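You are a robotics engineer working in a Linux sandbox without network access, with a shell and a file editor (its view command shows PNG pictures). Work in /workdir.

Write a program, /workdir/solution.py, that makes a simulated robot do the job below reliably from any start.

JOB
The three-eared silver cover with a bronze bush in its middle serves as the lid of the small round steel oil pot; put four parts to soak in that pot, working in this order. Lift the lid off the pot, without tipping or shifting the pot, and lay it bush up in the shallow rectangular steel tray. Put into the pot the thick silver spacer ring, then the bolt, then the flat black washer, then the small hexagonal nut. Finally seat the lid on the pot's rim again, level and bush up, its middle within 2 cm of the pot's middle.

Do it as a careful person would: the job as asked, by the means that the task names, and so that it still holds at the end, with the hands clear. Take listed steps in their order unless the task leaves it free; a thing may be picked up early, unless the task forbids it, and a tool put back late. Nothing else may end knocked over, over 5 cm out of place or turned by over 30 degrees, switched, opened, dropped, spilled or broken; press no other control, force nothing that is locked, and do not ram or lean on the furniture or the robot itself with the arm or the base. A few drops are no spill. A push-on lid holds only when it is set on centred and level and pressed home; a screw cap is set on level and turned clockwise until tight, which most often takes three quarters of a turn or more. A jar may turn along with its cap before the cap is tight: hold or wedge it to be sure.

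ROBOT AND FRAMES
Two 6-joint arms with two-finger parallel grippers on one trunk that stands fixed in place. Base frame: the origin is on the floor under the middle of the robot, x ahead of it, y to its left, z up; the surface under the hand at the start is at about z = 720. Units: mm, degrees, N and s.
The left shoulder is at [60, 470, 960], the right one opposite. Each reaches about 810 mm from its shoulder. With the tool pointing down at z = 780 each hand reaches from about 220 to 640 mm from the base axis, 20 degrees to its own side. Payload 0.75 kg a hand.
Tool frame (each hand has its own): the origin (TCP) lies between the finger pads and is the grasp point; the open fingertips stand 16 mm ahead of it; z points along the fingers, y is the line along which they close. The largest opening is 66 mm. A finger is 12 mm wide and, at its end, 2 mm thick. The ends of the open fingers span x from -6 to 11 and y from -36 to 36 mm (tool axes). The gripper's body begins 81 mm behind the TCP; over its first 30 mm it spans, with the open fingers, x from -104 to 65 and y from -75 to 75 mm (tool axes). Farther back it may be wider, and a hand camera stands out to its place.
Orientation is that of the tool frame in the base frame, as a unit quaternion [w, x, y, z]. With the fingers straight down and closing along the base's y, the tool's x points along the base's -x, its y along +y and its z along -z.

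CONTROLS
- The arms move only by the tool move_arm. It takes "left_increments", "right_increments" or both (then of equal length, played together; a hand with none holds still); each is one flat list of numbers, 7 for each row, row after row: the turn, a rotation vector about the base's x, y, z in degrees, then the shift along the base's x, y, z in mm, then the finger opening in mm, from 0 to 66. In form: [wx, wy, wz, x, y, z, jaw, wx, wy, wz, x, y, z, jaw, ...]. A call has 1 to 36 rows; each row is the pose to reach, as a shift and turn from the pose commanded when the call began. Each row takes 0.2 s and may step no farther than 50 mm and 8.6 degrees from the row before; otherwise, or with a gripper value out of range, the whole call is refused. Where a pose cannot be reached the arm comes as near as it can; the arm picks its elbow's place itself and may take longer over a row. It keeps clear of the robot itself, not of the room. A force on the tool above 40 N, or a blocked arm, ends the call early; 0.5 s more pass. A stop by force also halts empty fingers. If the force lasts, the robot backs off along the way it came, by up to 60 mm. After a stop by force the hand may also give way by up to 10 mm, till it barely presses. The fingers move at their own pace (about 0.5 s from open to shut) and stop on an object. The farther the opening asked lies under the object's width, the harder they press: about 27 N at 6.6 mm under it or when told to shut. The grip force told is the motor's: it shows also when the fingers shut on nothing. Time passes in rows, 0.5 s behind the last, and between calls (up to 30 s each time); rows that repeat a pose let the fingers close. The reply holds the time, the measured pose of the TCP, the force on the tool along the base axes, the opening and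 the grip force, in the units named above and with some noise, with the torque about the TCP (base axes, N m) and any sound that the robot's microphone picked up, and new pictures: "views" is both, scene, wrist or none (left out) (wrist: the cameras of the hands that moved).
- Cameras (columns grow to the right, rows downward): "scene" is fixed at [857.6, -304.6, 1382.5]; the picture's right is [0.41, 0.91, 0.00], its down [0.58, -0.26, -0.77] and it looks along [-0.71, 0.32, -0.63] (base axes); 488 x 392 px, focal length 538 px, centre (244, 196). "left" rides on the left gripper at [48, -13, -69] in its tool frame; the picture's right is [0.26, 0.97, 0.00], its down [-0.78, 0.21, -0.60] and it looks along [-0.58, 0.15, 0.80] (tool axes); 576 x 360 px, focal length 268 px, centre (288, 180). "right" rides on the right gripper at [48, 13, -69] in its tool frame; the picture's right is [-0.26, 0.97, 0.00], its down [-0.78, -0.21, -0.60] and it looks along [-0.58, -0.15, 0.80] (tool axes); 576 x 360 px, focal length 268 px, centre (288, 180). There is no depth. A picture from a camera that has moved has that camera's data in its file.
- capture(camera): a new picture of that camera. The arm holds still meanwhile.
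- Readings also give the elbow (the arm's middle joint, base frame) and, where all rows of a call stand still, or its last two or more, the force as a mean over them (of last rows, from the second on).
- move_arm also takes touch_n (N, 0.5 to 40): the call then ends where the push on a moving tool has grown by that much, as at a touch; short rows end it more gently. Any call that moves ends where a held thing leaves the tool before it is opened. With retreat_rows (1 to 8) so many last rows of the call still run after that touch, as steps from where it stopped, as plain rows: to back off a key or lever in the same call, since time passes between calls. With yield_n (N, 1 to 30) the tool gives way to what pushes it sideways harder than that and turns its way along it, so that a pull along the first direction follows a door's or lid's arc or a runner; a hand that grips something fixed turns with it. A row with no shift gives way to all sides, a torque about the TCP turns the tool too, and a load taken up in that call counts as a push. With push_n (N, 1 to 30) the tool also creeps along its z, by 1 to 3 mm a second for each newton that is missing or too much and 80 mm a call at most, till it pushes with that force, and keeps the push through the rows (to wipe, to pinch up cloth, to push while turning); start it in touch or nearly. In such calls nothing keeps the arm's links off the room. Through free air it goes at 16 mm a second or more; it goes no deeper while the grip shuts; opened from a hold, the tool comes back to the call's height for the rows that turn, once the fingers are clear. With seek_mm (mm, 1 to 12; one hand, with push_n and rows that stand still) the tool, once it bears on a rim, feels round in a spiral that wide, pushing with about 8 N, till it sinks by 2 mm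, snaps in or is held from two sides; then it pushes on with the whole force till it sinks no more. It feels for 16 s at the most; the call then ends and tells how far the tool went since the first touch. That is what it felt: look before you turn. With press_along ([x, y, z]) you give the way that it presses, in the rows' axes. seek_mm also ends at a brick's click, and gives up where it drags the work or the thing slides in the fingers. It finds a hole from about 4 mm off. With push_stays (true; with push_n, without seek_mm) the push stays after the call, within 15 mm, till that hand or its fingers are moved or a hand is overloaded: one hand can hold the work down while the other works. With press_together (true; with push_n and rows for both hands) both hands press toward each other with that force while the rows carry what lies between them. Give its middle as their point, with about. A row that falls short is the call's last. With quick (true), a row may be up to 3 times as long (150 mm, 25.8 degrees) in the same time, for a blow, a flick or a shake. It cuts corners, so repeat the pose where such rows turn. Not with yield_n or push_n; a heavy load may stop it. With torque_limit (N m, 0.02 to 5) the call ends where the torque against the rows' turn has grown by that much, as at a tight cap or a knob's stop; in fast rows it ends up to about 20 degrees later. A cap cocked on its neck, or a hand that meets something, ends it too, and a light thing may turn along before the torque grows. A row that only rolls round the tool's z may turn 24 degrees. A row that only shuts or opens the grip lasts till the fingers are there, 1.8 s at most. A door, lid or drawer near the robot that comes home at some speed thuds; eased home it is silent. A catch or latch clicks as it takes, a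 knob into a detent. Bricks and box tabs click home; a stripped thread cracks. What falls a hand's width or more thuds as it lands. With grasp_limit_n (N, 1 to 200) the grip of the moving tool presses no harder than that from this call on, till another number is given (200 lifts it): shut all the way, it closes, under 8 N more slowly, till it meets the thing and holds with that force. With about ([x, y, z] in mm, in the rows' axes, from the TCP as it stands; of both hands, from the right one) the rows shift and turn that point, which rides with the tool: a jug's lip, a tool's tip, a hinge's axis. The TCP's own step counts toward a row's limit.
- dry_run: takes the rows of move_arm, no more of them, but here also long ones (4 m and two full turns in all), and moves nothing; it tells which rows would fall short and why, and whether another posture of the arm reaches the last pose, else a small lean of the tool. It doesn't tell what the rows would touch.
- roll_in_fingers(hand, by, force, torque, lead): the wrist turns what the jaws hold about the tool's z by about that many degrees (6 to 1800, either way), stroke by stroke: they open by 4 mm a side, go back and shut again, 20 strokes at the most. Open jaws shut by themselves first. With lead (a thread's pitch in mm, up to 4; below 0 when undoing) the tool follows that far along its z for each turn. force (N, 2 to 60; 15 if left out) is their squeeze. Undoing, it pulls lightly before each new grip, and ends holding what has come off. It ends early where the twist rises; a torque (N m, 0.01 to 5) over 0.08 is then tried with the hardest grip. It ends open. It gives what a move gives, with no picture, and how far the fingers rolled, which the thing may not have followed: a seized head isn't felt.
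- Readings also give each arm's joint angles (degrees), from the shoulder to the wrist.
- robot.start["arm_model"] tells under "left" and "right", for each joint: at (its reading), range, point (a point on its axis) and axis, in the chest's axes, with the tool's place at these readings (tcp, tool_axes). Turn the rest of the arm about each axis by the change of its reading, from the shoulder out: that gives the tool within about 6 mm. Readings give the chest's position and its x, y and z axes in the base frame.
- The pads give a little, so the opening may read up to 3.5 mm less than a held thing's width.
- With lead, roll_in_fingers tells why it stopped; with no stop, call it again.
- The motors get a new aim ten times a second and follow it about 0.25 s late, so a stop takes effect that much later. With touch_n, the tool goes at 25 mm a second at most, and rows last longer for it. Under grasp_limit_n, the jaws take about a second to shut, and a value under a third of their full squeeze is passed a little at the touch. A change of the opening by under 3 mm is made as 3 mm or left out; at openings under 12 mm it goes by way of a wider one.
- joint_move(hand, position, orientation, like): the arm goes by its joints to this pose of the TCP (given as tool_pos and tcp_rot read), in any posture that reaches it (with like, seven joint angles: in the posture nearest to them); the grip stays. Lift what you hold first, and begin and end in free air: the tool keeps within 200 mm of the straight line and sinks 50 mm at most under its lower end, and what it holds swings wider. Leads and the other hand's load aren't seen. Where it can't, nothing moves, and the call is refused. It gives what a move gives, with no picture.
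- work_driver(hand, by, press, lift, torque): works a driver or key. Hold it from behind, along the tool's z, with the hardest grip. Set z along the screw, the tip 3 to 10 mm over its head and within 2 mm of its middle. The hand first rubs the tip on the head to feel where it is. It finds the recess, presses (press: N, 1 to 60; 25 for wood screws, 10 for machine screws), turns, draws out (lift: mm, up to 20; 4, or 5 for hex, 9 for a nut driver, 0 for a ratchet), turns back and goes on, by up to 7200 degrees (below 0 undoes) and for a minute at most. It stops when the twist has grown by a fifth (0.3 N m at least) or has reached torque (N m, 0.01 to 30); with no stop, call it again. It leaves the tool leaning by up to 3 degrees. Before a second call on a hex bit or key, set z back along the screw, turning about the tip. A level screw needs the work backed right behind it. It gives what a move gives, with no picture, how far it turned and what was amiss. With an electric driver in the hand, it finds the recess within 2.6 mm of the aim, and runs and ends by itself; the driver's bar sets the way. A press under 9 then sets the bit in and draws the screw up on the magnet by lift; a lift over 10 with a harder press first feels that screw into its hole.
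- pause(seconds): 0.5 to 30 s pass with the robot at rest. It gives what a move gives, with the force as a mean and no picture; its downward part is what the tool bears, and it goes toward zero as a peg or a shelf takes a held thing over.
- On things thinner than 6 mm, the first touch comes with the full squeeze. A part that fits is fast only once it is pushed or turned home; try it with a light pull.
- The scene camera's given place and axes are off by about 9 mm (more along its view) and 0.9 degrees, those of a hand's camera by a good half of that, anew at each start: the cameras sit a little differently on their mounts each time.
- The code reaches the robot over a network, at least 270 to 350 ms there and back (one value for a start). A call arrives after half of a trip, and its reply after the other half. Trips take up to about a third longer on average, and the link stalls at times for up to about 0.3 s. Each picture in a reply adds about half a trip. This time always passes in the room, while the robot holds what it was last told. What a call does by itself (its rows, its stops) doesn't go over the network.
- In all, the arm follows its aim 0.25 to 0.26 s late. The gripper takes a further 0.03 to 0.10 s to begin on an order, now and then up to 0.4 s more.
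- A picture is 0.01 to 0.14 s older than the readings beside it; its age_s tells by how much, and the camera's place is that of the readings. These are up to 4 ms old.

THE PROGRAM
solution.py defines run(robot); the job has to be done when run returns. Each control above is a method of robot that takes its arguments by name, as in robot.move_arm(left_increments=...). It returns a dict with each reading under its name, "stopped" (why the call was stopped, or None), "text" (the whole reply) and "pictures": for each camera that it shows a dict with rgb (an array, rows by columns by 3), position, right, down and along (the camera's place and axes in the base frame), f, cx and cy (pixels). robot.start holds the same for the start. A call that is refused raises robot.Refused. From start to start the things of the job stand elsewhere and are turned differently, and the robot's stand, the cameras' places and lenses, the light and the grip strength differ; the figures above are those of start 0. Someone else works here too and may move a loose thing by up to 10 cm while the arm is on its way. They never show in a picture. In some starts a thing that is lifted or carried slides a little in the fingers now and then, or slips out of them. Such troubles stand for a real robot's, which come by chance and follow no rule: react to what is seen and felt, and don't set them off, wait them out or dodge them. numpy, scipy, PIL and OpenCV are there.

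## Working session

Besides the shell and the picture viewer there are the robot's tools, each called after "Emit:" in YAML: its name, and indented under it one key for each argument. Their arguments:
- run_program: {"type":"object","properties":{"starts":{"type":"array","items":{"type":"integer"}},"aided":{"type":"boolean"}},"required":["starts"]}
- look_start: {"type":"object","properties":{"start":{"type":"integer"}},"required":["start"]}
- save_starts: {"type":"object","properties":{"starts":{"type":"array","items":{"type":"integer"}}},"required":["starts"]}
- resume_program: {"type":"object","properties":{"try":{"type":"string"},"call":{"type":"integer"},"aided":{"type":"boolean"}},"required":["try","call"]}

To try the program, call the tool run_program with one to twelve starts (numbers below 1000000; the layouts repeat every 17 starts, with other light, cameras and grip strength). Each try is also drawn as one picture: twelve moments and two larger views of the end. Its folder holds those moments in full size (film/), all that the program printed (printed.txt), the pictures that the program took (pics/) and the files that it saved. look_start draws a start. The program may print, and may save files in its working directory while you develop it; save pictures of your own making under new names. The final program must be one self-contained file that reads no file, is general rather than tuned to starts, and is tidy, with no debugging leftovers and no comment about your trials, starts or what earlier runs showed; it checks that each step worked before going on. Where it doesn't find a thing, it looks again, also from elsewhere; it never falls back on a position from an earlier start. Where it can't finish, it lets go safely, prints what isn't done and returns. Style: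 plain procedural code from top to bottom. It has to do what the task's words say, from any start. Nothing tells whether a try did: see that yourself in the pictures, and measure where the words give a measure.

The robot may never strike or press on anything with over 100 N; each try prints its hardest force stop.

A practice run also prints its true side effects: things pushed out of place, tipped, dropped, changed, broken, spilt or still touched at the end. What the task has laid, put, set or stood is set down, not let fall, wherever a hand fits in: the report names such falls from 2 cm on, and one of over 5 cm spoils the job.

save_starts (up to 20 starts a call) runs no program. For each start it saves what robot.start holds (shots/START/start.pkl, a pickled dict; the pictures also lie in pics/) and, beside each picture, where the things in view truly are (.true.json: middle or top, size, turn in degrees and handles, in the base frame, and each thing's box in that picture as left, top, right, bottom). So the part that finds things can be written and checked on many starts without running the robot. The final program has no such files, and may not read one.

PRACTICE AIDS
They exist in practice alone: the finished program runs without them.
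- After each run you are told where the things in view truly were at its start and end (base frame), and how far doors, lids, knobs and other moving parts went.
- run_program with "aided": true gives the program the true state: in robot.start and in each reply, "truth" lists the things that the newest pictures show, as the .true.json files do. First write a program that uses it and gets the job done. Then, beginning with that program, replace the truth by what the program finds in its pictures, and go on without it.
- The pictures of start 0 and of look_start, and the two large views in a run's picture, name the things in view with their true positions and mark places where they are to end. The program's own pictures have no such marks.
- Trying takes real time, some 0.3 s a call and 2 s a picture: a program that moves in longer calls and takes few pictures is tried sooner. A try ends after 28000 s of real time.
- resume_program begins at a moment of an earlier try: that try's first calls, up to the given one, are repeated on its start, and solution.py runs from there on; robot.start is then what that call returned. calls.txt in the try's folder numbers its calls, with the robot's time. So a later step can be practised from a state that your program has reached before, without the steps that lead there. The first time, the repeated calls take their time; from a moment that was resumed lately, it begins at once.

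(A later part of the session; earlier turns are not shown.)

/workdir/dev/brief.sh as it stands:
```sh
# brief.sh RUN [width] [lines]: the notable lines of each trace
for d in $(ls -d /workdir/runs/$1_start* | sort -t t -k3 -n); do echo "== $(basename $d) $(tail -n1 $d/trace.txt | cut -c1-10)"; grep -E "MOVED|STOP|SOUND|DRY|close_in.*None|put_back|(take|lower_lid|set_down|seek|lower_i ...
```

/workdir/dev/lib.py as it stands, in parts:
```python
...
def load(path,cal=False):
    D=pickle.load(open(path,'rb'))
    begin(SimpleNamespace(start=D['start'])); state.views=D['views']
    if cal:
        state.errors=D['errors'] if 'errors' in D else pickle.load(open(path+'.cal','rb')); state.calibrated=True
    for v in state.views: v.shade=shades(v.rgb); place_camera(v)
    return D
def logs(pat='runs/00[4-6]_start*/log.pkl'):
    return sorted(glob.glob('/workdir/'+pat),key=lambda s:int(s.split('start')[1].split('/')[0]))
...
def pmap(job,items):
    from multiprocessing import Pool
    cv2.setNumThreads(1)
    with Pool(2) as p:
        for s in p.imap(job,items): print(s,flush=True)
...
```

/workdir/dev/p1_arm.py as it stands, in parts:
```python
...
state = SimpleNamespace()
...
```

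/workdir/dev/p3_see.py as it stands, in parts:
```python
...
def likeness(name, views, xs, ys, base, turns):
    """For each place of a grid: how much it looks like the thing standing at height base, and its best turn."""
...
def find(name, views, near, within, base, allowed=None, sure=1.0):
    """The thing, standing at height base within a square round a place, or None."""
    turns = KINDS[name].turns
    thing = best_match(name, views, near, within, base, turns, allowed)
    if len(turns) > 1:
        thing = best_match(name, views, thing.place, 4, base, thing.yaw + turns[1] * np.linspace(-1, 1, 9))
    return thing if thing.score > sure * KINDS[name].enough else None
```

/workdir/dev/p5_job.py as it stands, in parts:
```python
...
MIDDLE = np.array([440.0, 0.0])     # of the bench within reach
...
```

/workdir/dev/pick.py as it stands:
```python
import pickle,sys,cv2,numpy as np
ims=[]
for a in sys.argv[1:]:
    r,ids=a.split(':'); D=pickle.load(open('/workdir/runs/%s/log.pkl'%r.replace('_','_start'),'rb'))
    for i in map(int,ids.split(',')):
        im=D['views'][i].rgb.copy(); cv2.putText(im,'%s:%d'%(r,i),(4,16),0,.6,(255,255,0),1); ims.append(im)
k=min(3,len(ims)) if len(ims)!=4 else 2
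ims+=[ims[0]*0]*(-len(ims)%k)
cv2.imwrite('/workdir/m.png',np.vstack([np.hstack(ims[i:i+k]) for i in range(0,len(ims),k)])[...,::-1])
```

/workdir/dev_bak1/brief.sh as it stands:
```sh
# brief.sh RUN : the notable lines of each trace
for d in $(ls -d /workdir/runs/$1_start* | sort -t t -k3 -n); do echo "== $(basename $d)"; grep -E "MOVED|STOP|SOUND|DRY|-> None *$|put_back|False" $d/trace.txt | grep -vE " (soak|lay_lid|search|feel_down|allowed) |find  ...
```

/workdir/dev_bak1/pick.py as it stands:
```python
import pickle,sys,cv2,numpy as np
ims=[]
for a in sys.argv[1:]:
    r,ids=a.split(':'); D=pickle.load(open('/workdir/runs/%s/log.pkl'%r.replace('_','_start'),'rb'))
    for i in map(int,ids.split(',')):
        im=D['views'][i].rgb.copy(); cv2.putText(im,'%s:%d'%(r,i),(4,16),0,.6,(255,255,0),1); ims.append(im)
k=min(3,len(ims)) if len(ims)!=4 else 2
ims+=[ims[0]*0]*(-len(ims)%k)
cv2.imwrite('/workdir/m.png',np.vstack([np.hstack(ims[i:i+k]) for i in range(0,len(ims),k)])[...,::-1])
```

```bash
cd /workdir; bash dev/brief.sh 013 260 14; tail -n 22 runs/013_start17/trace.txt | cut -c1-200
```

```text
== 013_start17  71 176.8 
 58 157.3 lower_lid left [314.7 223.2 732.5 -80.   12.    0. ] tray [314.7 223.2 721. ] 20 -> False 
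 60 160.1 STOP right_elbow: [143.0, -347.1, 1226.9] | left joints allow a turn about the tool's z of: [150.0, -190.0] | chest position: [-0.1, -0.2, 960.1] | chest axes: [[1.0, 0.0, 0.0], [0.0, 1.0, 0.0], [0.0, 0.0, 1.0]]
 61 164.9 STOP right_elbow: [143.0, -347.1, 1226.9] | left joints allow a turn about the tool's z of: [150.0, -190.0] | chest position: [-0.1, -0.2, 960.1] | chest axes: [[1.0, 0.0, 0.0], [0.0, 1.0, 0.0], [0.0, 0.0, 1.0]]
 62 166.1 STOP right_elbow: [143.0, -347.1, 1226.9] | left joints allow a turn about the tool's z of: [150.0, -190.0] | chest position: [-0.1, -0.2, 960.1] | chest axes: [[1.0, 0.0, 0.0], [0.0, 1.0, 0.0], [0.0, 0.0, 1.0]]
 63 167.4 STOP right_elbow: [143.0, -347.1, 1226.9] | left joints allow a turn about the tool's z of: [150.0, -190.0] | chest position: [-0.1, -0.2, 960.1] | chest axes: [[1.0, 0.0, 0.0], [0.0, 1.0, 0.0], [0.0, 0.0, 1.0]]
 64 168.5 STOP right_elbow: [143.0, -347.1, 1226.9] | left joints allow a turn about the tool's z of: [150.0, -190.0] | chest position: [-0.1, -0.2, 960.1] | chest axes: [[1.0, 0.0, 0.0], [0.0, 1.0, 0.0], [0.0, 0.0, 1.0]]
 65 170.0 STOP ] | right_elbow: [143.0, -347.1, 1226.9] | left joints allow a turn about the tool's z of: [0.0, -190.0] | chest position: [-0.1, -0.2, 960.1] | chest axes: [[1.0, 0.0, 0.0], [0.0, 1.0, 0.0], [0.0, 0.0, 1.0]]
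 66 171.0 STOP ] | right_elbow: [143.0, -347.1, 1226.9] | left joints allow a turn about the tool's z of: [0.0, -190.0] | chest position: [-0.1, -0.2, 960.1] | chest axes: [[1.0, 0.0, 0.0], [0.0, 1.0, 0.0], [0.0, 0.0, 1.0]]
 67 172.1 STOP ] | right_elbow: [143.0, -347.1, 1226.9] | left joints allow a turn about the tool's z of: [0.0, -190.0] | chest position: [-0.1, -0.2, 960.1] | chest axes: [[1.0, 0.0, 0.0], [0.0, 1.0, 0.0], [0.0, 0.0, 1.0]]
 68 173.2 STOP ] | right_elbow: [143.1, -346.0, 1227.0] | left joints allow a turn about the tool's z of: [0.0, -190.0] | chest position: [-0.1, -0.2, 960.1] | chest axes: [[1.0, 0.0, 0.0], [0.0, 1.0, 0.0], [0.0, 0.0, 1.0]]
 69 174.4 STOP ] | right_elbow: [143.1, -346.0, 1227.0] | left joints allow a turn about the tool's z of: [0.0, -190.0] | chest position: [-0.1, -0.2, 960.1] | chest axes: [[1.0, 0.0, 0.0], [0.0, 1.0, 0.0], [0.0, 0.0, 1.0]]
 70 175.5 STOP ] | right_elbow: [143.1, -346.0, 1227.0] | left joints allow a turn about the tool's z of: [0.0, -190.0] | chest position: [-0.1, -0.2, 960.1] | chest axes: [[1.0, 0.0, 0.0], [0.0, 1.0, 0.0], [0.0, 0.0, 1.0]]
 71 176.8 STOP ] | right_elbow: [144.2, -346.1, 1227.1] | left joints allow a turn about the tool's z of: [0.0, -190.0] | chest position: [-0.1, -0.2, 960.1] | chest axes: [[1.0, 0.0, 0.0], [0.0, 1.0, 0.0], [0.0, 0.0, 1.0]]
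Stopped: the left arm is stopped on its way. Not done: lay the lid in the tray; put the spacer into the pot; put the bolt into the pot; put the washer into the pot; put the nut into the pot; seat the lid.
The hands are not clear: the left arm is stopped on its way.
== 013_start21 235 537.6 
== 013_start28  78 183.2 
 58 152.4 lower_lid left [402.5 259.9 737.3 -80.   30.    0. ] tray [402.5 259.9 725.8] 20 -> False 
 66 171.5 put_back -> [505.7 -53.6 721.8] 
 67 171.5 STOP 9] | right_elbow: [173.0, -310.9, 1196.0] | left joints allow a turn about the tool's z of: [40.0, -180.0] | chest position: [0.1, 0.0, 960.1] | chest axes: [[1.0, 0.0, 0.0], [0.0, 1.0, 0.0], [0.0, 0.0, 1.0]]
 68 172.8 STOP 9] | right_elbow: [173.0, -310.9, 1196.0] | left joints allow a turn about the tool's z of: [40.0, -180.0] | chest position: [0.1, 0.0, 960.1] | chest axes: [[1.0, 0.0, 0.0], [0.0, 1.0, 0.0], [0.0, 0.0, 1.0]]
 69 173.8 STOP 9] | right_elbow: [173.0, -310.9, 1196.0] | left joints allow a turn about the tool's z of: [40.0, -180.0] | chest position: [0.1, 0.0, 960.1] | chest axes: [[1.0, 0.0, 0.0], [0.0, 1.0, 0.0], [0.0, 0.0, 1.0]]
 70 174.8 STOP 9] | right_elbow: [173.0, -310.9, 1196.0] | left joints allow a turn about the tool's z of: [40.0, -180.0] | chest position: [0.1, 0.0, 960.1] | chest axes: [[1.0, 0.0, 0.0], [0.0, 1.0, 0.0], [0.0, 0.0, 1.0]]
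 71 175.8 STOP ] | right_elbow: [173.0, -310.9, 1196.0] | left joints allow a turn about the tool's z of: [160.0, -180.0] | chest position: [0.1, 0.0, 960.1] | chest axes: [[1.0, 0.0, 0.0], [0.0, 1.0, 0.0], [0.0, 0.0, 1.0]]
 72 177.0 STOP .9] | right_elbow: [173.0, -310.9, 1196.0] | left joints allow a turn about the tool's z of: [0.0, -180.0] | chest position: [0.1, 0.0, 960.1] | chest axes: [[1.0, 0.0, 0.0], [0.0, 1.0, 0.0], [0.0, 0.0, 1.0]]
 73 178.0 STOP .9] | right_elbow: [173.0, -310.9, 1196.0] | left joints allow a turn about the tool's z of: [0.0, -180.0] | chest position: [0.1, 0.0, 960.1] | chest axes: [[1.0, 0.0, 0.0], [0.0, 1.0, 0.0], [0.0, 0.0, 1.0]]
 74 179.0 STOP .9] | right_elbow: [173.0, -310.9, 1196.0] | left joints allow a turn about the tool's z of: [0.0, -180.0] | chest position: [0.1, 0.0, 960.1] | chest axes: [[1.0, 0.0, 0.0], [0.0, 1.0, 0.0], [0.0, 0.0, 1.0]]
 75 180.0 STOP .9] | right_elbow: [173.0, -310.9, 1196.0] | left joints allow a turn about the tool's z of: [0.0, -180.0] | chest position: [0.1, 0.0, 960.1] | chest axes: [[1.0, 0.0, 0.0], [0.0, 1.0, 0.0], [0.0, 0.0, 1.0]]
 76 181.0 STOP .9] | right_elbow: [173.0, -310.8, 1194.9] | left joints allow a turn about the tool's z of: [0.0, -180.0] | chest position: [0.1, 0.0, 960.1] | chest axes: [[1.0, 0.0, 0.0], [0.0, 1.0, 0.0], [0.0, 0.0, 1.0]]
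 77 182.0 STOP ] | right_elbow: [173.0, -310.8, 1194.9] | left joints allow a turn about the tool's z of: [160.0, -180.0] | chest position: [0.1, 0.0, 960.1] | chest axes: [[1.0, 0.0, 0.0], [0.0, 1.0, 0.0], [0.0, 0.0, 1.0]]
 78 183.2 STOP ] | right_elbow: [173.0, -310.8, 1194.9] | left joints allow a turn about the tool's z of: [160.0, -180.0] | chest position: [0.1, 0.0, 960.1] | chest axes: [[1.0, 0.0, 0.0], [0.0, 1.0, 0.0], [0.0, 0.0, 1.0]]
Stopped: the left arm is stopped on its way. Not done: lay the lid in the tray; put the spacer into the pot; put the bolt into the pot; put the washer into the pot; put the nut into the pot; seat the lid.
The hands are not clear: the left arm is stopped on its way.
== 013_start30 315 704.8 
 98 239.3    MOVED steel spacer [535.0, 25.0, 732.0] yaw -123.0 tilt 0 from [535.0, 28.0, 767.0], hand 13 away
120 288.0    MOVED bolt [341.0, -173.0, 729.0] yaw -87.0 tilt 0 from [342.0, -151.0, 745.0], hand 63 away
120 288.0 STOP stopped in row 5 (right hand): the held thing left the tool; the commanded pose is now the measured one
121 292.4 carry right bolt [535.9  31.8 742.1  50.   33.    0. ] -> False miss [4.  4.4 9.2] w 0.0 F [ 4.  3. -8.]
121 292.4 carry right bolt [ 347.  -157.1  723.    78.1    8.8    0.2] -> False miss [4.  4.4 9.2] w 0.0 F [ 4.  3. -8.]
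124 297.9 put_back -> [ 350.8 -153.2  719.6] 
129 312.2 gained [2] [2] -> False 
149 357.4    MOVED bolt [348.0, -176.0, 728.0] yaw -90.0 tilt 60 from [342.0, -173.0, 744.0], hand 39 away
149 357.4 STOP stopped in row 3 (right hand): the held thing left the tool; the commanded pose is now the measured one
150 361.4 carry right bolt [535.8  31.9 742.1  50.   33.    0. ] -> False miss [3.6 3.8 7. ] w 0.0 F [-2. -2. -9.]
150 361.4 carry right bolt [ 347.4 -176.4  723.4   94.8    9.    -0.1] -> False miss [3.6 3.8 7. ] w 0.0 F [-2. -2. -9.]
153 367.9 put_back -> [ 351.3 -172.   719.6] 
158 383.1 gained [2] [2] -> False 
185 443.7    MOVED bolt [519.0, 48.0, 731.0] yaw -156.0 tilt 60 from [532.0, 36.0, 771.0], hand 10 away
 56 146.8    truth bearing end cover [312.0, 230.0, 803.0] yaw -101.0 tilt 0 
 56 152.4 carry left lid [314.7 223.2 732.5 -80.   12.    0. ] 22 -> True miss [-1.4 -0.2  3. ] w 49.6 F [ 10. -10.  -9.]
 58 157.3 look right watch view 22
 58 157.3 find tray [1] [314.7 223.2 721. ] 30 717.0 -> tray[298.4 200.9 717. ] y96 s0.27 
 58 157.3 lower_lid left [314.7 223.2 732.5 -80.   12.    0. ] tray [314.7 223.2 721. ] 20 -> False 
 59 157.3    truth bearing end cover [312.0, 230.0, 818.0] yaw -101.0 tilt 1 
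 59 160.1 rise left 15 -> None miss [ 0.5 -1.  -0.8] w 49.6 F [ -2.   1. -14.]
 60 160.1    truth bearing end cover [387.0, -2.0, 800.0] yaw -92.0 tilt 0 
 60 160.1 STOP right_elbow: [143.0, -347.1, 1226.9] | left joints allow a turn about the tool's z of: [150.0, -190.0] | chest position: [-0.1, -0.2, 960.1] | chest axes: [[1.0, 0.0, 0.0], [0.0, 1.0, 0
 61 164.9 STOP right_elbow: [143.0, -347.1, 1226.9] | left joints allow a turn about the tool's z of: [150.0, -190.0] | chest position: [-0.1, -0.2, 960.1] | chest axes: [[1.0, 0.0, 0.0], [0.0, 1.0, 0
 62 166.1    truth bearing end cover [387.0, -3.0, 792.0] yaw -91.0 tilt 1 
 62 166.1 STOP right_elbow: [143.0, -347.1, 1226.9] | left joints allow a turn about the tool's z of: [150.0, -190.0] | chest position: [-0.1, -0.2, 960.1] | chest axes: [[1.0, 0.0, 0.0], [0.0, 1.0, 0
 63 167.4 STOP right_elbow: [143.0, -347.1, 1226.9] | left joints allow a turn about the tool's z of: [150.0, -190.0] | chest position: [-0.1, -0.2, 960.1] | chest axes: [[1.0, 0.0, 0.0], [0.0, 1.0, 0
 64 168.5    truth bearing end cover [387.0, -4.0, 783.0] yaw -92.0 tilt 2 
 64 168.5 STOP right_elbow: [143.0, -347.1, 1226.9] | left joints allow a turn about the tool's z of: [150.0, -190.0] | chest position: [-0.1, -0.2, 960.1] | chest axes: [[1.0, 0.0, 0.0], [0.0, 1.0, 0
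 65 170.0 STOP ] | right_elbow: [143.0, -347.1, 1226.9] | left joints allow a turn about the tool's z of: [0.0, -190.0] | chest position: [-0.1, -0.2, 960.1] | chest axes: [[1.0, 0.0, 0.0], [0.0, 1.0,
 66 171.0 STOP ] | right_elbow: [143.0, -347.1, 1226.9] | left joints allow a turn about the tool's z of: [0.0, -190.0] | chest position: [-0.1, -0.2, 960.1] | chest axes: [[1.0, 0.0, 0.0], [0.0, 1.0,
 67 172.1 STOP ] | right_elbow: [143.0, -347.1, 1226.9] | left joints allow a turn about the tool's z of: [0.0, -190.0] | chest position: [-0.1, -0.2, 960.1] | chest axes: [[1.0, 0.0, 0.0], [0.0, 1.0,
 68 173.2 STOP ] | right_elbow: [143.1, -346.0, 1227.0] | left joints allow a turn about the tool's z of: [0.0, -190.0] | chest position: [-0.1, -0.2, 960.1] | chest axes: [[1.0, 0.0, 0.0], [0.0, 1.0,
 69 174.4 STOP ] | right_elbow: [143.1, -346.0, 1227.0] | left joints allow a turn about the tool's z of: [0.0, -190.0] | chest position: [-0.1, -0.2, 960.1] | chest axes: [[1.0, 0.0, 0.0], [0.0, 1.0,
 70 175.5 STOP ] | right_elbow: [143.1, -346.0, 1227.0] | left joints allow a turn about the tool's z of: [0.0, -190.0] | chest position: [-0.1, -0.2, 960.1] | chest axes: [[1.0, 0.0, 0.0], [0.0, 1.0,
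 71 176.8 STOP ] | right_elbow: [144.2, -346.1, 1227.1] | left joints allow a turn about the tool's z of: [0.0, -190.0] | chest position: [-0.1, -0.2, 960.1] | chest axes: [[1.0, 0.0, 0.0], [0.0, 1.0,
```

```bash
cd /workdir && sed -n 57,64p runs/013_start17/calls.txt | cut -c1-300; cat > solution.py <<'E'
def run(robot):
    t = robot.start["text"]
    print(t[:1500])
E
python3 dev/pick.py 013_17:22 013_28:22 013_21:22 013_30:22
```

```text
57 157.3 s move_arm
58 157.7 s capture
59 160.1 s move_arm
60 164.9 s move_arm
61 166.1 s move_arm
62 167.4 s move_arm
63 168.5 s move_arm
64 170.0 s move_arm
```

Emit:
resume_program:
  try: "013_start17"
  call: 61

```text
start 17: the program ran to its end; ended at 166 s after 0 calls; force stops 0; side effects: end cover is still touched; picture: runs/014_start17/film.png
truly, at the start (base frame, mm): bearing end cover middle [400.0, -40.0, 780.0], turned -90.0 degrees; steel drip tray top [313.0, 227.0, 723.0], turned 7.0 degrees; steel spacer middle [325.0, -94.0, 728.0], turned 87.0 degrees; assembly oil pot middle [400.0, -40.0, 745.0], turned -90.0 degrees; bolt middle [327.0, -323.0, 729.0], turned -76.0 degrees; black steel washer middle [262.0, -214.0, 721.0], turned 49.0 degrees; nut middle [289.0, 69.0, 724.0], turned -73.0 degrees; gauge power key middle [578.0, -330.0, 855.0], slid to -0.0 (shut 0.0, open 2.0); bronze bush middle [400.0, -40.0, 791.0], slid to 0.0 (shut 0.0, open 11.0); gauge lifting lever middle [595.0, -374.0, 858.0], turned to -0.0 degrees (shut 0.0, open 60.0); gauge plunger middle [590.0, -330.0, 801.0], slid to -0.0 (shut 0.0, open 37.0); black clamp lever middle [530.0, 29.0, 794.0], turned to 0.0 degrees (shut 0.0, open 90.0); steel drip tray middle [313.0, 227.0, 732.0], turned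 7.0 degrees; red air valve middle [546.0, 170.0, 794.0], turned to 90.0 degrees (shut 0.0, open 90.0)
truly, at the end (base frame, mm): bearing end cover middle [388.0, -2.0, 801.0], turned -92.0 degrees; steel drip tray top [313.0, 227.0, 723.0], turned 7.0 degrees; steel spacer middle [325.0, -94.0, 728.0], turned 87.0 degrees; assembly oil pot middle [400.0, -40.0, 745.0], turned -90.0 degrees; bolt middle [327.0, -323.0, 729.0], turned -76.0 degrees; black steel washer middle [262.0, -214.0, 721.0], turned 49.0 degrees; nut middle [289.0, 69.0, 724.0], turned -73.0 degrees; bronze bush middle [387.0, -2.0, 811.0], slid to 0.0 (shut 0.0, open 11.0); black clamp lever middle [530.0, 29.0, 794.0], turned to 0.0 degrees (shut 0.0, open 90.0); red air valve middle [546.0, 170.0, 794.0], turned to 90.0 degrees (shut 0.0, open 90.0); steel drip tray middle [313.0, 227.0, 732.0], turned 7.0 degrees; taper roller bearing middle [510.0, 280.0, 735.0], turned 0.0 degrees; plugs drawer middle [336.0, 230.0, 597.0], slid to 0.0 (shut 0.0, open 360.0); bearing outer ring middle [605.0, 278.0, 732.0], turned -90.0 degrees; taper roller bearing middle [510.0, 360.0, 735.0], turned -30.0 degrees; bearing outer ring middle [605.0, 358.0, 732.0], turned -90.0 degrees
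truly, parts that move: gauge power key slides from 0 (shut) to 2 (open) mm: -0 at the start, -0 to -0 on the way, -0 at the end; bronze bush slides from 0 (shut) to 11 (open) mm: 0 at the start, 0 to 0 on the way, 0 at the end; gauge lifting lever turns from 0 (shut) to 60 (open) degrees: -0 at the start, -0 to -0 on the way, -0 at the end; gauge plunger slides from 0 (shut) to 37 (open) mm: -0 at the start, -0 to -0 on the way, -0 at the end; black clamp lever turns from 0 (shut) to 90 (open) degrees: 0 at the start, 0 to 0 on the way, 0 at the end; red air valve turns from 0 (shut) to 90 (open) degrees: 90 at the start, 90 to 90 on the way, 90 at the end; plugs drawer slides from 0 (shut) to 360 (open) mm: 0 at the start, 0 to 0 on the way, 0 at the end
time_s: 166.1
left_tool_pos: [388.8, -4.0, 814.3]
left_tcp_rot: [0.091, 0.592, 0.8, -0.032]
left_force: [-13.6, 20.6, -0.2]
left_ft_torque: [-0.37, -0.17, 0.0]
left_gripper_width: 49.6
left_gripper_force: 26.5
left_joint angles: [55.2, 47.0, 0.0, 64.7, 0.1, 57.3, -17.9]
left_elbow: [208.1, 257.2, 1121.0]
left hand out of reach, approached as far as the arm can: row 1 (row 1: the arm would meet the other arm; short by 14.0 mm and 1.0 degrees)
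right_tool_pos: [313.2, -32.4, 961.0]
right_tcp_rot: [-0.154, 0.713, -0.674, -0.117]
right_force: [-5.0, -7.6, -0.9]
right_ft_torque: [0.0, -0.14, -0.03]
right_gripper_width: 66.0
right_gripper_force: 0.1
right_joint angles: [55.9, 17.8, 0.0, 87.9, 12.4, 55.0, -42.6]
right_elbow: [143.1, -346.8, 1227.0]
left joints allow a turn about the tool's z of: [150.0, -190.0]
chest position: [-0.1, -0.2, 960.1]
chest axes: [[1.0, 0.0, 0.0], [0.0, 1.0, 0.0], [0.0, 0.0, 1.0]]
```

View /workdir/m.png

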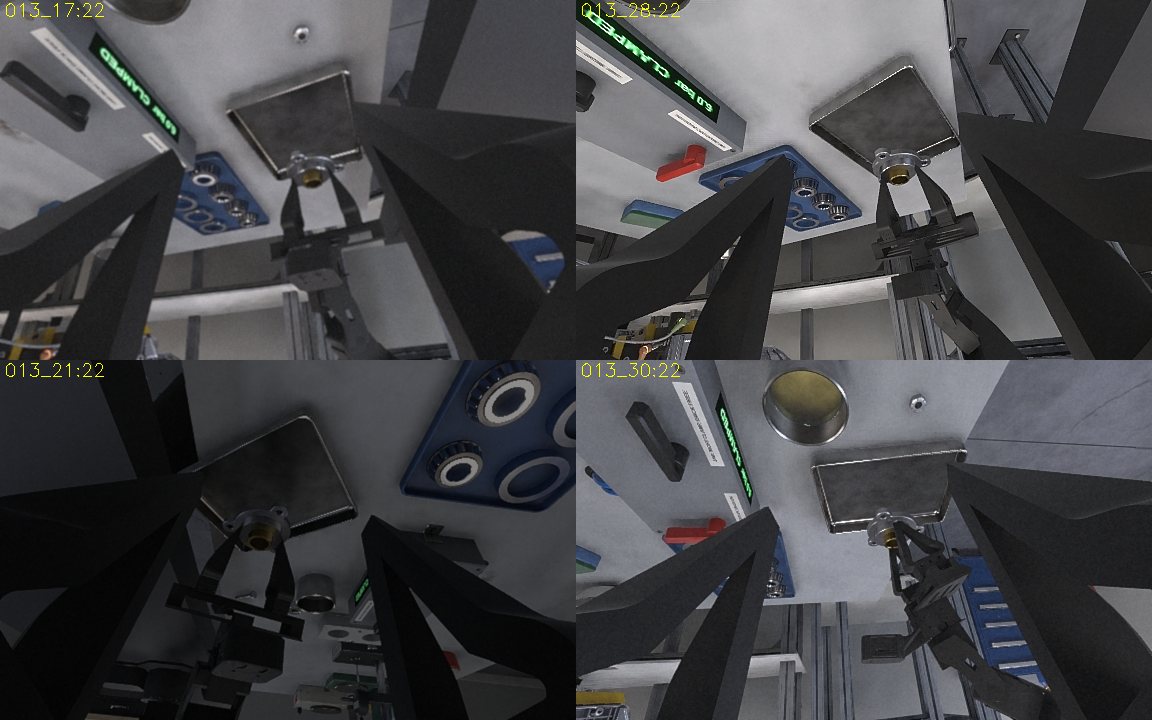

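```bash
cd /workdir; awk '$1>=104 && $1<=190' runs/013_start30/trace.txt | grep -vE "allowed|look |find pot" | cut -c1-175; grep -hE "gained|lower_lid|set_down|find (pot|tray) \[1\]" runs/013_start{21,30}/trace.txt | cut -c1-130
```

```text
113 277.5 find bolt [1] [ 348.6 -153.4  719.6] 30 719.6 -> bolt[ 347.6 -158.1  719.6] y78 s0.57 
115 280.5 close_in right bolt [ 348.6 -153.4  722.8   78.     9.     0. ] -> [ 347.9 -156.1  722.8   78.     9.     0. ] 
116 283.3 lower right [ 347.9 -156.1  722.8   78.     9.     0. ] -> 0.1 miss [-1.  -2.2  0.1] w 25.9 F [ -9. -11.  10.]
118 286.1 set_jaw right 0 -> None miss [-0.9 -1.   0.2] w 8.3 F [0. 1. 1.]
119 286.1    truth bolt [342.0, -151.0, 745.0] yaw -103.0 tilt 1 
119 288.0 rise right 15 -> None miss [1.  1.  0.5] w 8.3 F [  9.   9. -11.]
119 288.0 take right bolt [ 348.6 -153.4  722.1   78.     9.     0. ] -> True 
120 288.0    MOVED bolt [341.0, -173.0, 729.0] yaw -87.0 tilt 0 from [342.0, -151.0, 745.0], hand 63 away
120 288.0 STOP stopped in row 5 (right hand): the held thing left the tool; the commanded pose is now the measured one
121 292.4 carry right bolt [535.9  31.8 742.1  50.   33.    0. ] -> False miss [4.  4.4 9.2] w 0.0 F [ 4.  3. -8.]
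121 292.4 carry right bolt [ 347.  -157.1  723.    78.1    8.8    0.2] -> False miss [4.  4.4 9.2] w 0.0 F [ 4.  3. -8.]
123 295.0 set_jaw right 26 -> None miss [4.4 4.5 9.9] w 26.0 F [ 0.  0. -3.]
124 297.9 rise right 50 -> None miss [-0.1 -0.4  1.2] w 26.0 F [-1. -2. -9.]
124 297.9 put_back -> [ 350.8 -153.2  719.6] 
129 312.2 gained [2] [2] -> False 
137 336.4 find bolt [3] [ 350.8 -153.2  719.6] 130 719.6  -> bolt[ 347.8 -174.   719.6] y274 s0.52 
137 336.4 seek bolt [ 350.8 -153.2  719.6] -> True 
142 346.9 find bolt [1] [ 347.8 -174.   719.6] 30 719.6 -> bolt[ 347.8 -178.3  719.6] y94 s0.56 
144 349.9 close_in right bolt [ 347.8 -174.   722.8   94.5    9.     0. ] -> [ 347.8 -177.   722.8   94.5    9.     0. ] 
145 352.8 lower right [ 347.8 -177.   722.8   94.5    9.     0. ] -> 0.3 miss [-0.6 -0.2  0.3] w 26.0 F [-8. -8.  7.]
147 355.5 set_jaw right 0 -> None miss [-0.4  0.6  0.5] w 8.3 F [1. 0. 0.]
148 355.5    truth bolt [342.0, -173.0, 744.0] yaw -86.0 tilt 0 
148 357.4 rise right 15 -> None miss [0.6 0.4 0.2] w 8.3 F [ 10.   9. -10.]
148 357.4 take right bolt [ 347.8 -174.   722.1   94.5    9.     0. ] -> True 
149 357.4    MOVED bolt [348.0, -176.0, 728.0] yaw -90.0 tilt 60 from [342.0, -173.0, 744.0], hand 39 away
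149 357.4 STOP stopped in row 3 (right hand): the held thing left the tool; the commanded pose is now the measured one
150 361.4 carry right bolt [535.8  31.9 742.1  50.   33.    0. ] -> False miss [3.6 3.8 7. ] w 0.0 F [-2. -2. -9.]
150 361.4 carry right bolt [ 347.4 -176.4  723.4   94.8    9.    -0.1] -> False miss [3.6 3.8 7. ] w 0.0 F [-2. -2. -9.]
152 364.9 set_jaw right 26 -> None miss [4.7 3.2 7.5] w 26.0 F [-2. -2. -2.]
153 367.9 rise right 50 -> None miss [0.5 0.9 2. ] w 26.0 F [ -2.  -1. -10.]
153 367.9 put_back -> [ 351.3 -172.   719.6] 
158 383.1 gained [2] [2] -> False 
166 407.5 find bolt [3] [ 351.3 -172.   719.6] 130 719.6  -> bolt[ 352.9 -177.9  719.6] y266 s0.52 
166 407.5 seek bolt [ 351.3 -172.   719.6] -> True 
171 418.5 find bolt [1] [ 352.9 -177.9  719.6] 30 719.6 -> bolt[ 352.2 -181.7  719.6] y86 s0.58 
173 421.5 close_in right bolt [ 352.9 -177.9  722.8   85.5    9.     0. ] -> [ 352.4 -179.7  722.8   85.5    9.     0. ] 
174 424.5 lower right [ 352.4 -179.7  722.8   85.5    9.     0. ] -> 0.1 miss [-0.6 -1.7  0.1] w 25.8 F [-10. -10.   8.]
176 427.2 set_jaw right 0 -> None miss [-0.2 -1.6  0.1] w 8.4 F [ 0. -1.  0.]
177 427.2    truth bolt [349.0, -176.0, 744.0] yaw -91.0 tilt 60 
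177 429.2 rise right 15 -> None miss [1.1 0.5 0.1] w 8.4 F [  9.   7. -10.]
177 429.2 take right bolt [ 352.9 -177.9  722.1   85.5    9.     0. ] -> True 
178 429.2    truth bolt [529.0, 35.0, 798.0] yaw -126.0 tilt 63 
178 435.5 carry right bolt [535.8  31.8 742.1  50.   33.    0. ] -> True miss [-1.1  0.7 -2.5] w 8.4 F [-5. -5.  2.]
179 435.5 seat_in_pot bolt [535.8  31.8 742.1  50.   33.    0. ] 3.3 -> [537.3  32.9 752.9  50.   33.    0. ] 
180 435.5    truth bolt [530.0, 35.0, 781.0] yaw -126.0 tilt 63 
180 438.1 lower right [537.3  32.9 775.9  50.   33.    0. ] -> -0.9 miss [-1.7  0.2 -0.9] w 8.4 F [-3. -3.  4.]
181 438.1    truth bolt [532.0, 37.0, 777.0] yaw -126.0 tilt 63 
181 439.6 lower right [537.3  32.9 770.6  50.   33.    0. ] -> 1.3 miss [0.3 1.9 1.3] w 8.4 F [4. 5. 3.]
182 439.6    truth bolt [531.0, 36.0, 770.0] yaw -126.0 tilt 63 
182 441.2 lower right [537.3  32.9 766.2  50.   33.    0. ] -> -1.1 miss [-0.8  1.2 -1.1] w 8.4 F [-23. -23.   3.]
183 442.7 lower right [537.3  32.9 761.7  50.   33.    0. ] -> 3.6 miss [0.6 0.8 3.6] w 8.4 F [14. 15. -1.]
183 442.7 feel_down right [537.3  32.9 752.9  50.   33.    0. ] -> True miss [0.6 0.8 3.6] w 8.4 F [14. 15. -1.]
183 442.7 lower_into_pot right bolt [535.8  31.8 742.1  50.   33.    0. ] -> True 
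185 443.7    MOVED bolt [519.0, 48.0, 731.0] yaw -156.0 tilt 60 from [532.0, 36.0, 771.0], hand 10 away
185 445.2 set_jaw right 14 -> None miss [ 1.5 -0.1  3.1] w 14.4 F [18. 18. -3.]
186 448.1 rise right 50 -> None miss [1.5 0.4 5. ] w 14.4 F [ 5.  5. -7.]
 59 162.0 find tray [1] [293.4 148.8 721.4] 30 717.4 -> tray[294.8 148.8 717.4] y126 s0.41 
 60 162.0 look right lower_lid view 23
 64 172.0 set_down right lid [293.6 149.8 736.2  70.   24.    0. ] -> True 
 64 172.0 lower_lid right [293.4 148.8 732.9  70.   24.    0. ] tray [293.4 148.8 721.4] 20 -> True 
 94 245.2 find pot [1] [405.3 -87.2 717.4] 25 717.4 -> pot[405.2 -87.5 717.4] y0 s0.36 
108 272.4 gained [2] [2] -> True 
125 310.7 find pot [1] [405.3 -87.1 717.4] 25 717.4 -> pot[405.1 -87.6 717.4] y0 s0.37 
142 342.6 gained [2] [2] -> True 
160 376.8 find pot [1] [405.1 -87.  717.4] 25 717.4 -> pot[404.8 -87.  717.4] y0 s0.44 
175 405.4 gained [2] [2] -> True 
192 444.6 find pot [1] [405.5 -86.7 717.4] 25 717.4 -> pot[405.3 -86.9 717.4] y0 s0.41 
206 470.7 gained [2] [2] -> True 
220 502.1 find pot [1] [405.3 -86.8 767.4] 30 717.4 -> pot[406.  -87.3 717.4] y0 s0.55 
221 502.1 look right lower_lid view 58
225 510.7 set_down right lid [404.6 -86.1 782.6  70.   24.    0. ] -> True 
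225 510.7 lower_lid right [405.3 -86.8 778.9  70.   24.    0. ] pot [405.3 -86.8 767.4] 7 -> True 
 58 155.4 find tray [1] [566.  225.5 723.6] 30 719.6 -> tray[565.4 227.1 719.6] y54 s0.30 
 59 155.4 look left lower_lid view 23
 63 165.3 set_down left lid [564.5 226.8 736.3 -40.   21.    0. ] -> True 
 63 165.3 lower_lid left [566.  225.5 735.1 -40.   21.    0. ] tray [566.  225.5 723.6] 20 -> True 
 91 229.4 find pot [1] [535.9  31.9 719.6] 25 719.6 -> pot[535.5  31.5 719.6] y0 s0.36 
103 251.6 gained [2] [2] -> True 
129 312.2 gained [2] [2] -> False 
158 383.1 gained [2] [2] -> False 
179 435.5 find pot [1] [535.8  31.8 719.6] 25 719.6 -> pot[537.3  32.9 719.6] y0 s0.44 
191 463.7 gained [2] [2] -> True 
210 498.1 find pot [1] [535.8  31.9 719.6] 25 719.6 -> pot[536.   31.8 719.6] y0 s0.42 
225 525.4 gained [2] [2] -> True 
242 558.9 find pot [1] [535.6  32.4 719.6] 25 719.6 -> pot[536.1  32.5 719.6] y0 s0.39 
258 587.2 gained [2] [2] -> True 
300 673.8 find pot [1] [535.8  32.2 769.6] 30 719.6 -> pot[535.1  30.2 719.6] y0 s0.21 
301 673.8 look left lower_lid view 80
305 682.2 set_down left lid [536.7  32.5 782.3 -40.   21.    0. ] -> True 
305 682.2 lower_lid left [535.8  32.2 781.1 -40.   21.    0. ] pot [535.8  32.2 769.6] 7 -> True 
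```

```bash
cd /workdir && cat > dev/t24.py <<'E'
exec(open('/workdir/dev/lib.py').read())
def job(p):
    D=load(p,True); b=D['bench']; V=state.views
    v=[v for v in V if v.tag=='watch'][0]; t=find('tray',V[:20],MIDDLE,450,b)
    ticks=np.arange(-100,100.1,2.)
    o=[]
    for base in (b,b-25):
        s,_=likeness('tray',[v],t.place[0]+ticks,t.place[1]+ticks,base,[t.yaw])
        r=np.hypot(ticks[:,None],ticks); o.append(s)
    o.append(np.sqrt(cv2.dilate(o[0],np.ones((5,5)))*cv2.dilate(o[1],np.ones((5,5)))))
    return p[-20:-8]+' '.join(' | here %.2f far max %.2f p99 %.2f'%(s[r<5].max(),s[r>35].max(),np.percentile(s[r>35],99)) for s in o)
pmap(job,logs('runs/01[23]_start*/log.pkl'))
E
python3 dev/t24.py
```

```text
s/012_start0 | here 0.00 far max 0.19 p99 0.10  | here 0.20 far max 0.14 p99 0.03  | here 0.14 far max 0.01 p99 0.00
s/012_start1 | here 0.25 far max 0.28 p99 0.14  | here 0.22 far max 0.25 p99 0.06  | here 0.24 far max 0.03 p99 0.00
s/012_start2 | here 0.20 far max 0.23 p99 0.00  | here 0.20 far max 0.27 p99 0.15  | here 0.23 far max 0.00 p99 0.00
s/012_start3 | here 0.26 far max 0.24 p99 0.14  | here 0.24 far max 0.23 p99 0.09  | here 0.25 far max 0.00 p99 0.00
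/013_start17 | here 0.20 far max 0.14 p99 0.09  | here 0.31 far max 0.08 p99 0.00  | here 0.25 far max 0.06 p99 0.00
/013_start21 | here 0.40 far max 0.15 p99 0.08  | here 0.36 far max 0.08 p99 0.02  | here 0.38 far max 0.11 p99 0.05
/013_start28 | here 0.20 far max 0.21 p99 0.12  | here 0.32 far max 0.14 p99 0.00  | here 0.26 far max 0.13 p99 0.03
/013_start30 | here 0.29 far max 0.14 p99 0.00  | here 0.20 far max 0.14 p99 0.00  | here 0.24 far max 0.00 p99 0.00
```

```bash
cd /workdir && awk '$1>=258' runs/013_start30/trace.txt | grep -vE "allowed|look " | cut -c1-165; for s in 21 30; do awk '$3=="lower"{for(i=1;i<=NF;i++) if($i=="->") printf "%s ", $(i+1)} $3=="feel_down"{printf "| "} $3=="set_jaw"{printf "J "}' runs/013_start$s/trace.txt; echo; done; python3 dev/pick.py 013_30:79,80,81 013_21:57,58,59
```

```text
258 587.2 find pot [2] [536.1  32.5 719.6] 12 719.6 -> pot[535.6  32.5 719.6] y0 s0.69 
258 587.2 gained [2] [2] -> True 
258 587.2 soak nut -> None 
263 595.3 find lid [1] [567.9 224.4 725.5] 30 725.5 -> lid[567.1 224.5 725.5] y0 s0.74 
265 598.1 close_in left lid [567.9 224.4 738.6 -40.   21.    0. ] -> [567.1 224.5 738.6 -40.   21.    0. ] 
266 601.0 lower left [567.1 224.5 738.6 -40.   21.    0. ] -> -0.1 miss [-0.1  0.6 -0.1] w 65.9 F [-13.   7.   7.]
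268 603.8 set_jaw left 0 -> None miss [ 0.  -0.4  0.3] w 53.2 F [11. -4.  0.]
269 603.8    truth bearing end cover [561.0, 225.0, 748.0] yaw -136.0 tilt 0 
269 605.6 rise left 15 -> None miss [ 0.6 -0.9 -1.6] w 53.2 F [ 10.  -5. -11.]
269 605.6 take left lid [567.9 224.4 737.  -40.   21.    0. ] -> True 
270 605.6    MOVED bearing end cover [560.0, 226.0, 734.0] yaw -137.0 tilt 0 from [561.0, 225.0, 748.0], hand 83 away
270 605.6 STOP stopped in row 6 (left hand): the held thing left the tool; the commanded pose is now the measured one
271 610.2 carry left lid [535.6  32.5 781.1 -40.   21.    0. ] 45 -> False miss [ 3.9 -2.9 13. ] w 0.0 F [-3.  0. -9.]
271 610.2 carry left lid [567.1 224.1 738.9 -40.6  21.4   0.1] -> False miss [ 3.9 -2.9 13. ] w 0.0 F [-3.  0. -9.]
273 613.4 set_jaw left 66 -> None miss [ 4.1 -2.6 13.9] w 65.9 F [11. -5. -2.]
274 616.3 rise left 50 -> None miss [0.4 0.1 4.5] w 65.9 F [-1.  0. -9.]
274 616.3 put_back -> [572.  220.9 719.6] 
280 631.1 find lid [3] [572.  220.9 719.6] 130 769.6 -> None 
280 631.1 find lid [3] [572.  220.9 719.6] 130 723.6 -> lid[567.1 223.1 723.6] y0 s0.68 
280 631.1 at_best_height lid[567.1 223.1 723.6] y0 s0.68 [3] 12 -> lid[566.4 223.7 725.3] y0 s0.72 
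280 631.1 seek lid [572.  220.9 719.6] -> True 
286 646.1 find pot [3] [535.6  32.5 769.6] 130 719.6 -> pot[535.8  32.2 719.6] y0 s0.68 
286 646.1 seek pot [535.6  32.5 769.6] -> True 
291 654.2 find lid [1] [566.4 223.7 725.3] 30 725.3 -> lid[566.2 223.5 725.3] y0 s0.71 
293 657.0 close_in left lid [566.4 223.7 738.4 -40.   21.    0. ] -> [565.9 223.8 738.4 -40.   21.    0. ] 
294 659.7 lower left [565.9 223.8 738.4 -40.   21.    0. ] -> -0.6 miss [ 0.4  0.5 -0.6] w 65.9 F [-15.   6.   6.]
296 662.5 set_jaw left 0 -> None miss [ 0.4  0.1 -0.5] w 53.1 F [-7.  3.  0.]
297 662.5    truth bearing end cover [559.0, 226.0, 746.0] yaw -137.0 tilt 0 
297 664.3 rise left 15 -> None miss [ 0.1  0.6 -3.1] w 53.1 F [ 17.  -6. -12.]
297 664.3 take left lid [566.4 223.7 736.8 -40.   21.    0. ] -> True 
298 664.3    truth bearing end cover [530.0, 34.0, 822.0] yaw -139.0 tilt 0 
298 669.8 carry left lid [535.8  32.2 781.1 -40.   21.    0. ] 45 -> True miss [ 0.1  0.  -1.9] w 52.6 F [-23.  22.  -2.]
300 673.8 find pot [1] [535.8  32.2 769.6] 30 719.6 -> pot[535.1  30.2 719.6] y0 s0.21 
301 673.8 find lid [1] [536.4  31.6 825.4] 14 812.8 -> lid[535.5  31.3 812.8] y0 s0.79 
302 673.8    truth bearing end cover [530.0, 34.0, 786.0] yaw -139.0 tilt 0 
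302 677.5 lower left [536.7  32.5 789.3 -40.   21.    0. ] -> 0.2 miss [-0.9 -0.4  0.2] w 52.6 F [ 2. -2.  3.]
303 677.5    truth bearing end cover [531.0, 33.0, 783.0] yaw -139.0 tilt 0 
303 679.0 lower left [536.7  32.5 785.5 -40.   21.    0. ] -> 0.8 miss [ 0.2 -0.7  0.8] w 52.6 F [ 5. -5.  3.]
304 679.0    truth bearing end cover [531.0, 33.0, 780.0] yaw -139.0 tilt 0 
304 680.5 lower left [536.7  32.5 781.4 -40.   21.    0. ] -> 1.9 miss [ 0.6 -0.6  1.9] w 52.6 F [-13.  10.   3.]
305 682.2 lower left [536.7  32.5 777.4 -40.   21.    0. ] -> 5.9 miss [ 2.2 -2.2  5.9] w 52.6 F [ 4. -5.  8.]
305 682.2 feel_down left [536.7  32.5 769.3 -40.   21.    0. ] -> True miss [ 2.2 -2.2  5.9] w 52.6 F [ 4. -5.  8.]
305 682.2 set_down left lid [536.7  32.5 782.3 -40.   21.    0. ] -> True 
305 682.2 lower_lid left [535.8  32.2 781.1 -40.   21.    0. ] pot [535.8  32.2 769.6] 7 -> True 
307 684.9 set_jaw left 66.0 -> None miss [ 2.3 -2.3  6.1] w 65.7 F [ 4. -4. -3.]
308 687.8 rise left 50 -> None miss [ 1.8 -0.6  4. ] w 65.7 F [ 1. -2. -8.]
315 704.8 find lid [3] [535.8  32.2 769.6] 130 769.6 -> lid[538.9  29.9 769.6] y0 s0.81 
315 704.8 find lid [3] [535.8  32.2 769.6] 130 723.6 -> None 
315 704.8 at_best_height lid[538.9  29.9 769.6] y0 s0.81 [3] 12 -> lid[538.6  30.1 770.4] y0 s0.81 
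315 704.8 seek lid [535.8  32.2 769.6] -> True 
315 704.8 lay_lid pot 50.0 7 -> None 
1.1 J -0.3 -2.2 2.3 5.5 | J -1.4 J -0.6 -0.8 -1.1 1.9 -0.5 1.5 -0.3 | J 1.8 J 0.4 -0.6 0.1 -0.1 -0.8 0.1 1.0 -0.9 1.3 4.1 | J 0.9 3.5 | J -0.9 1.4 0.8 -0.5 -0.4 0.9 3.0 7.2 | J 1.2 J -0.2 0.7 0.3 0.5 -0.3 0.2 4.3 | J 1.3 J 1.2 0.6 0.7 4.3 | J 
-0.7 J 0.2 -0.7 2.4 6.2 | J 0.0 J -0.2 2.2 -0.0 -0.4 5.6 | J 0.1 J J 0.3 J J 0.1 J -0.9 1.3 -1.1 3.6 | J -0.7 2.4 5.5 | J -1.8 -0.8 -1.1 -0.3 2.0 1.7 1.6 -0.5 | J -0.2 J -0.6 -0.1 -1.1 -0.2 0.6 -1.6 1.0 -0.4 3.8 | J -0.1 J J -0.6 J 0.2 0.8 1.9 5.9 | J 
```

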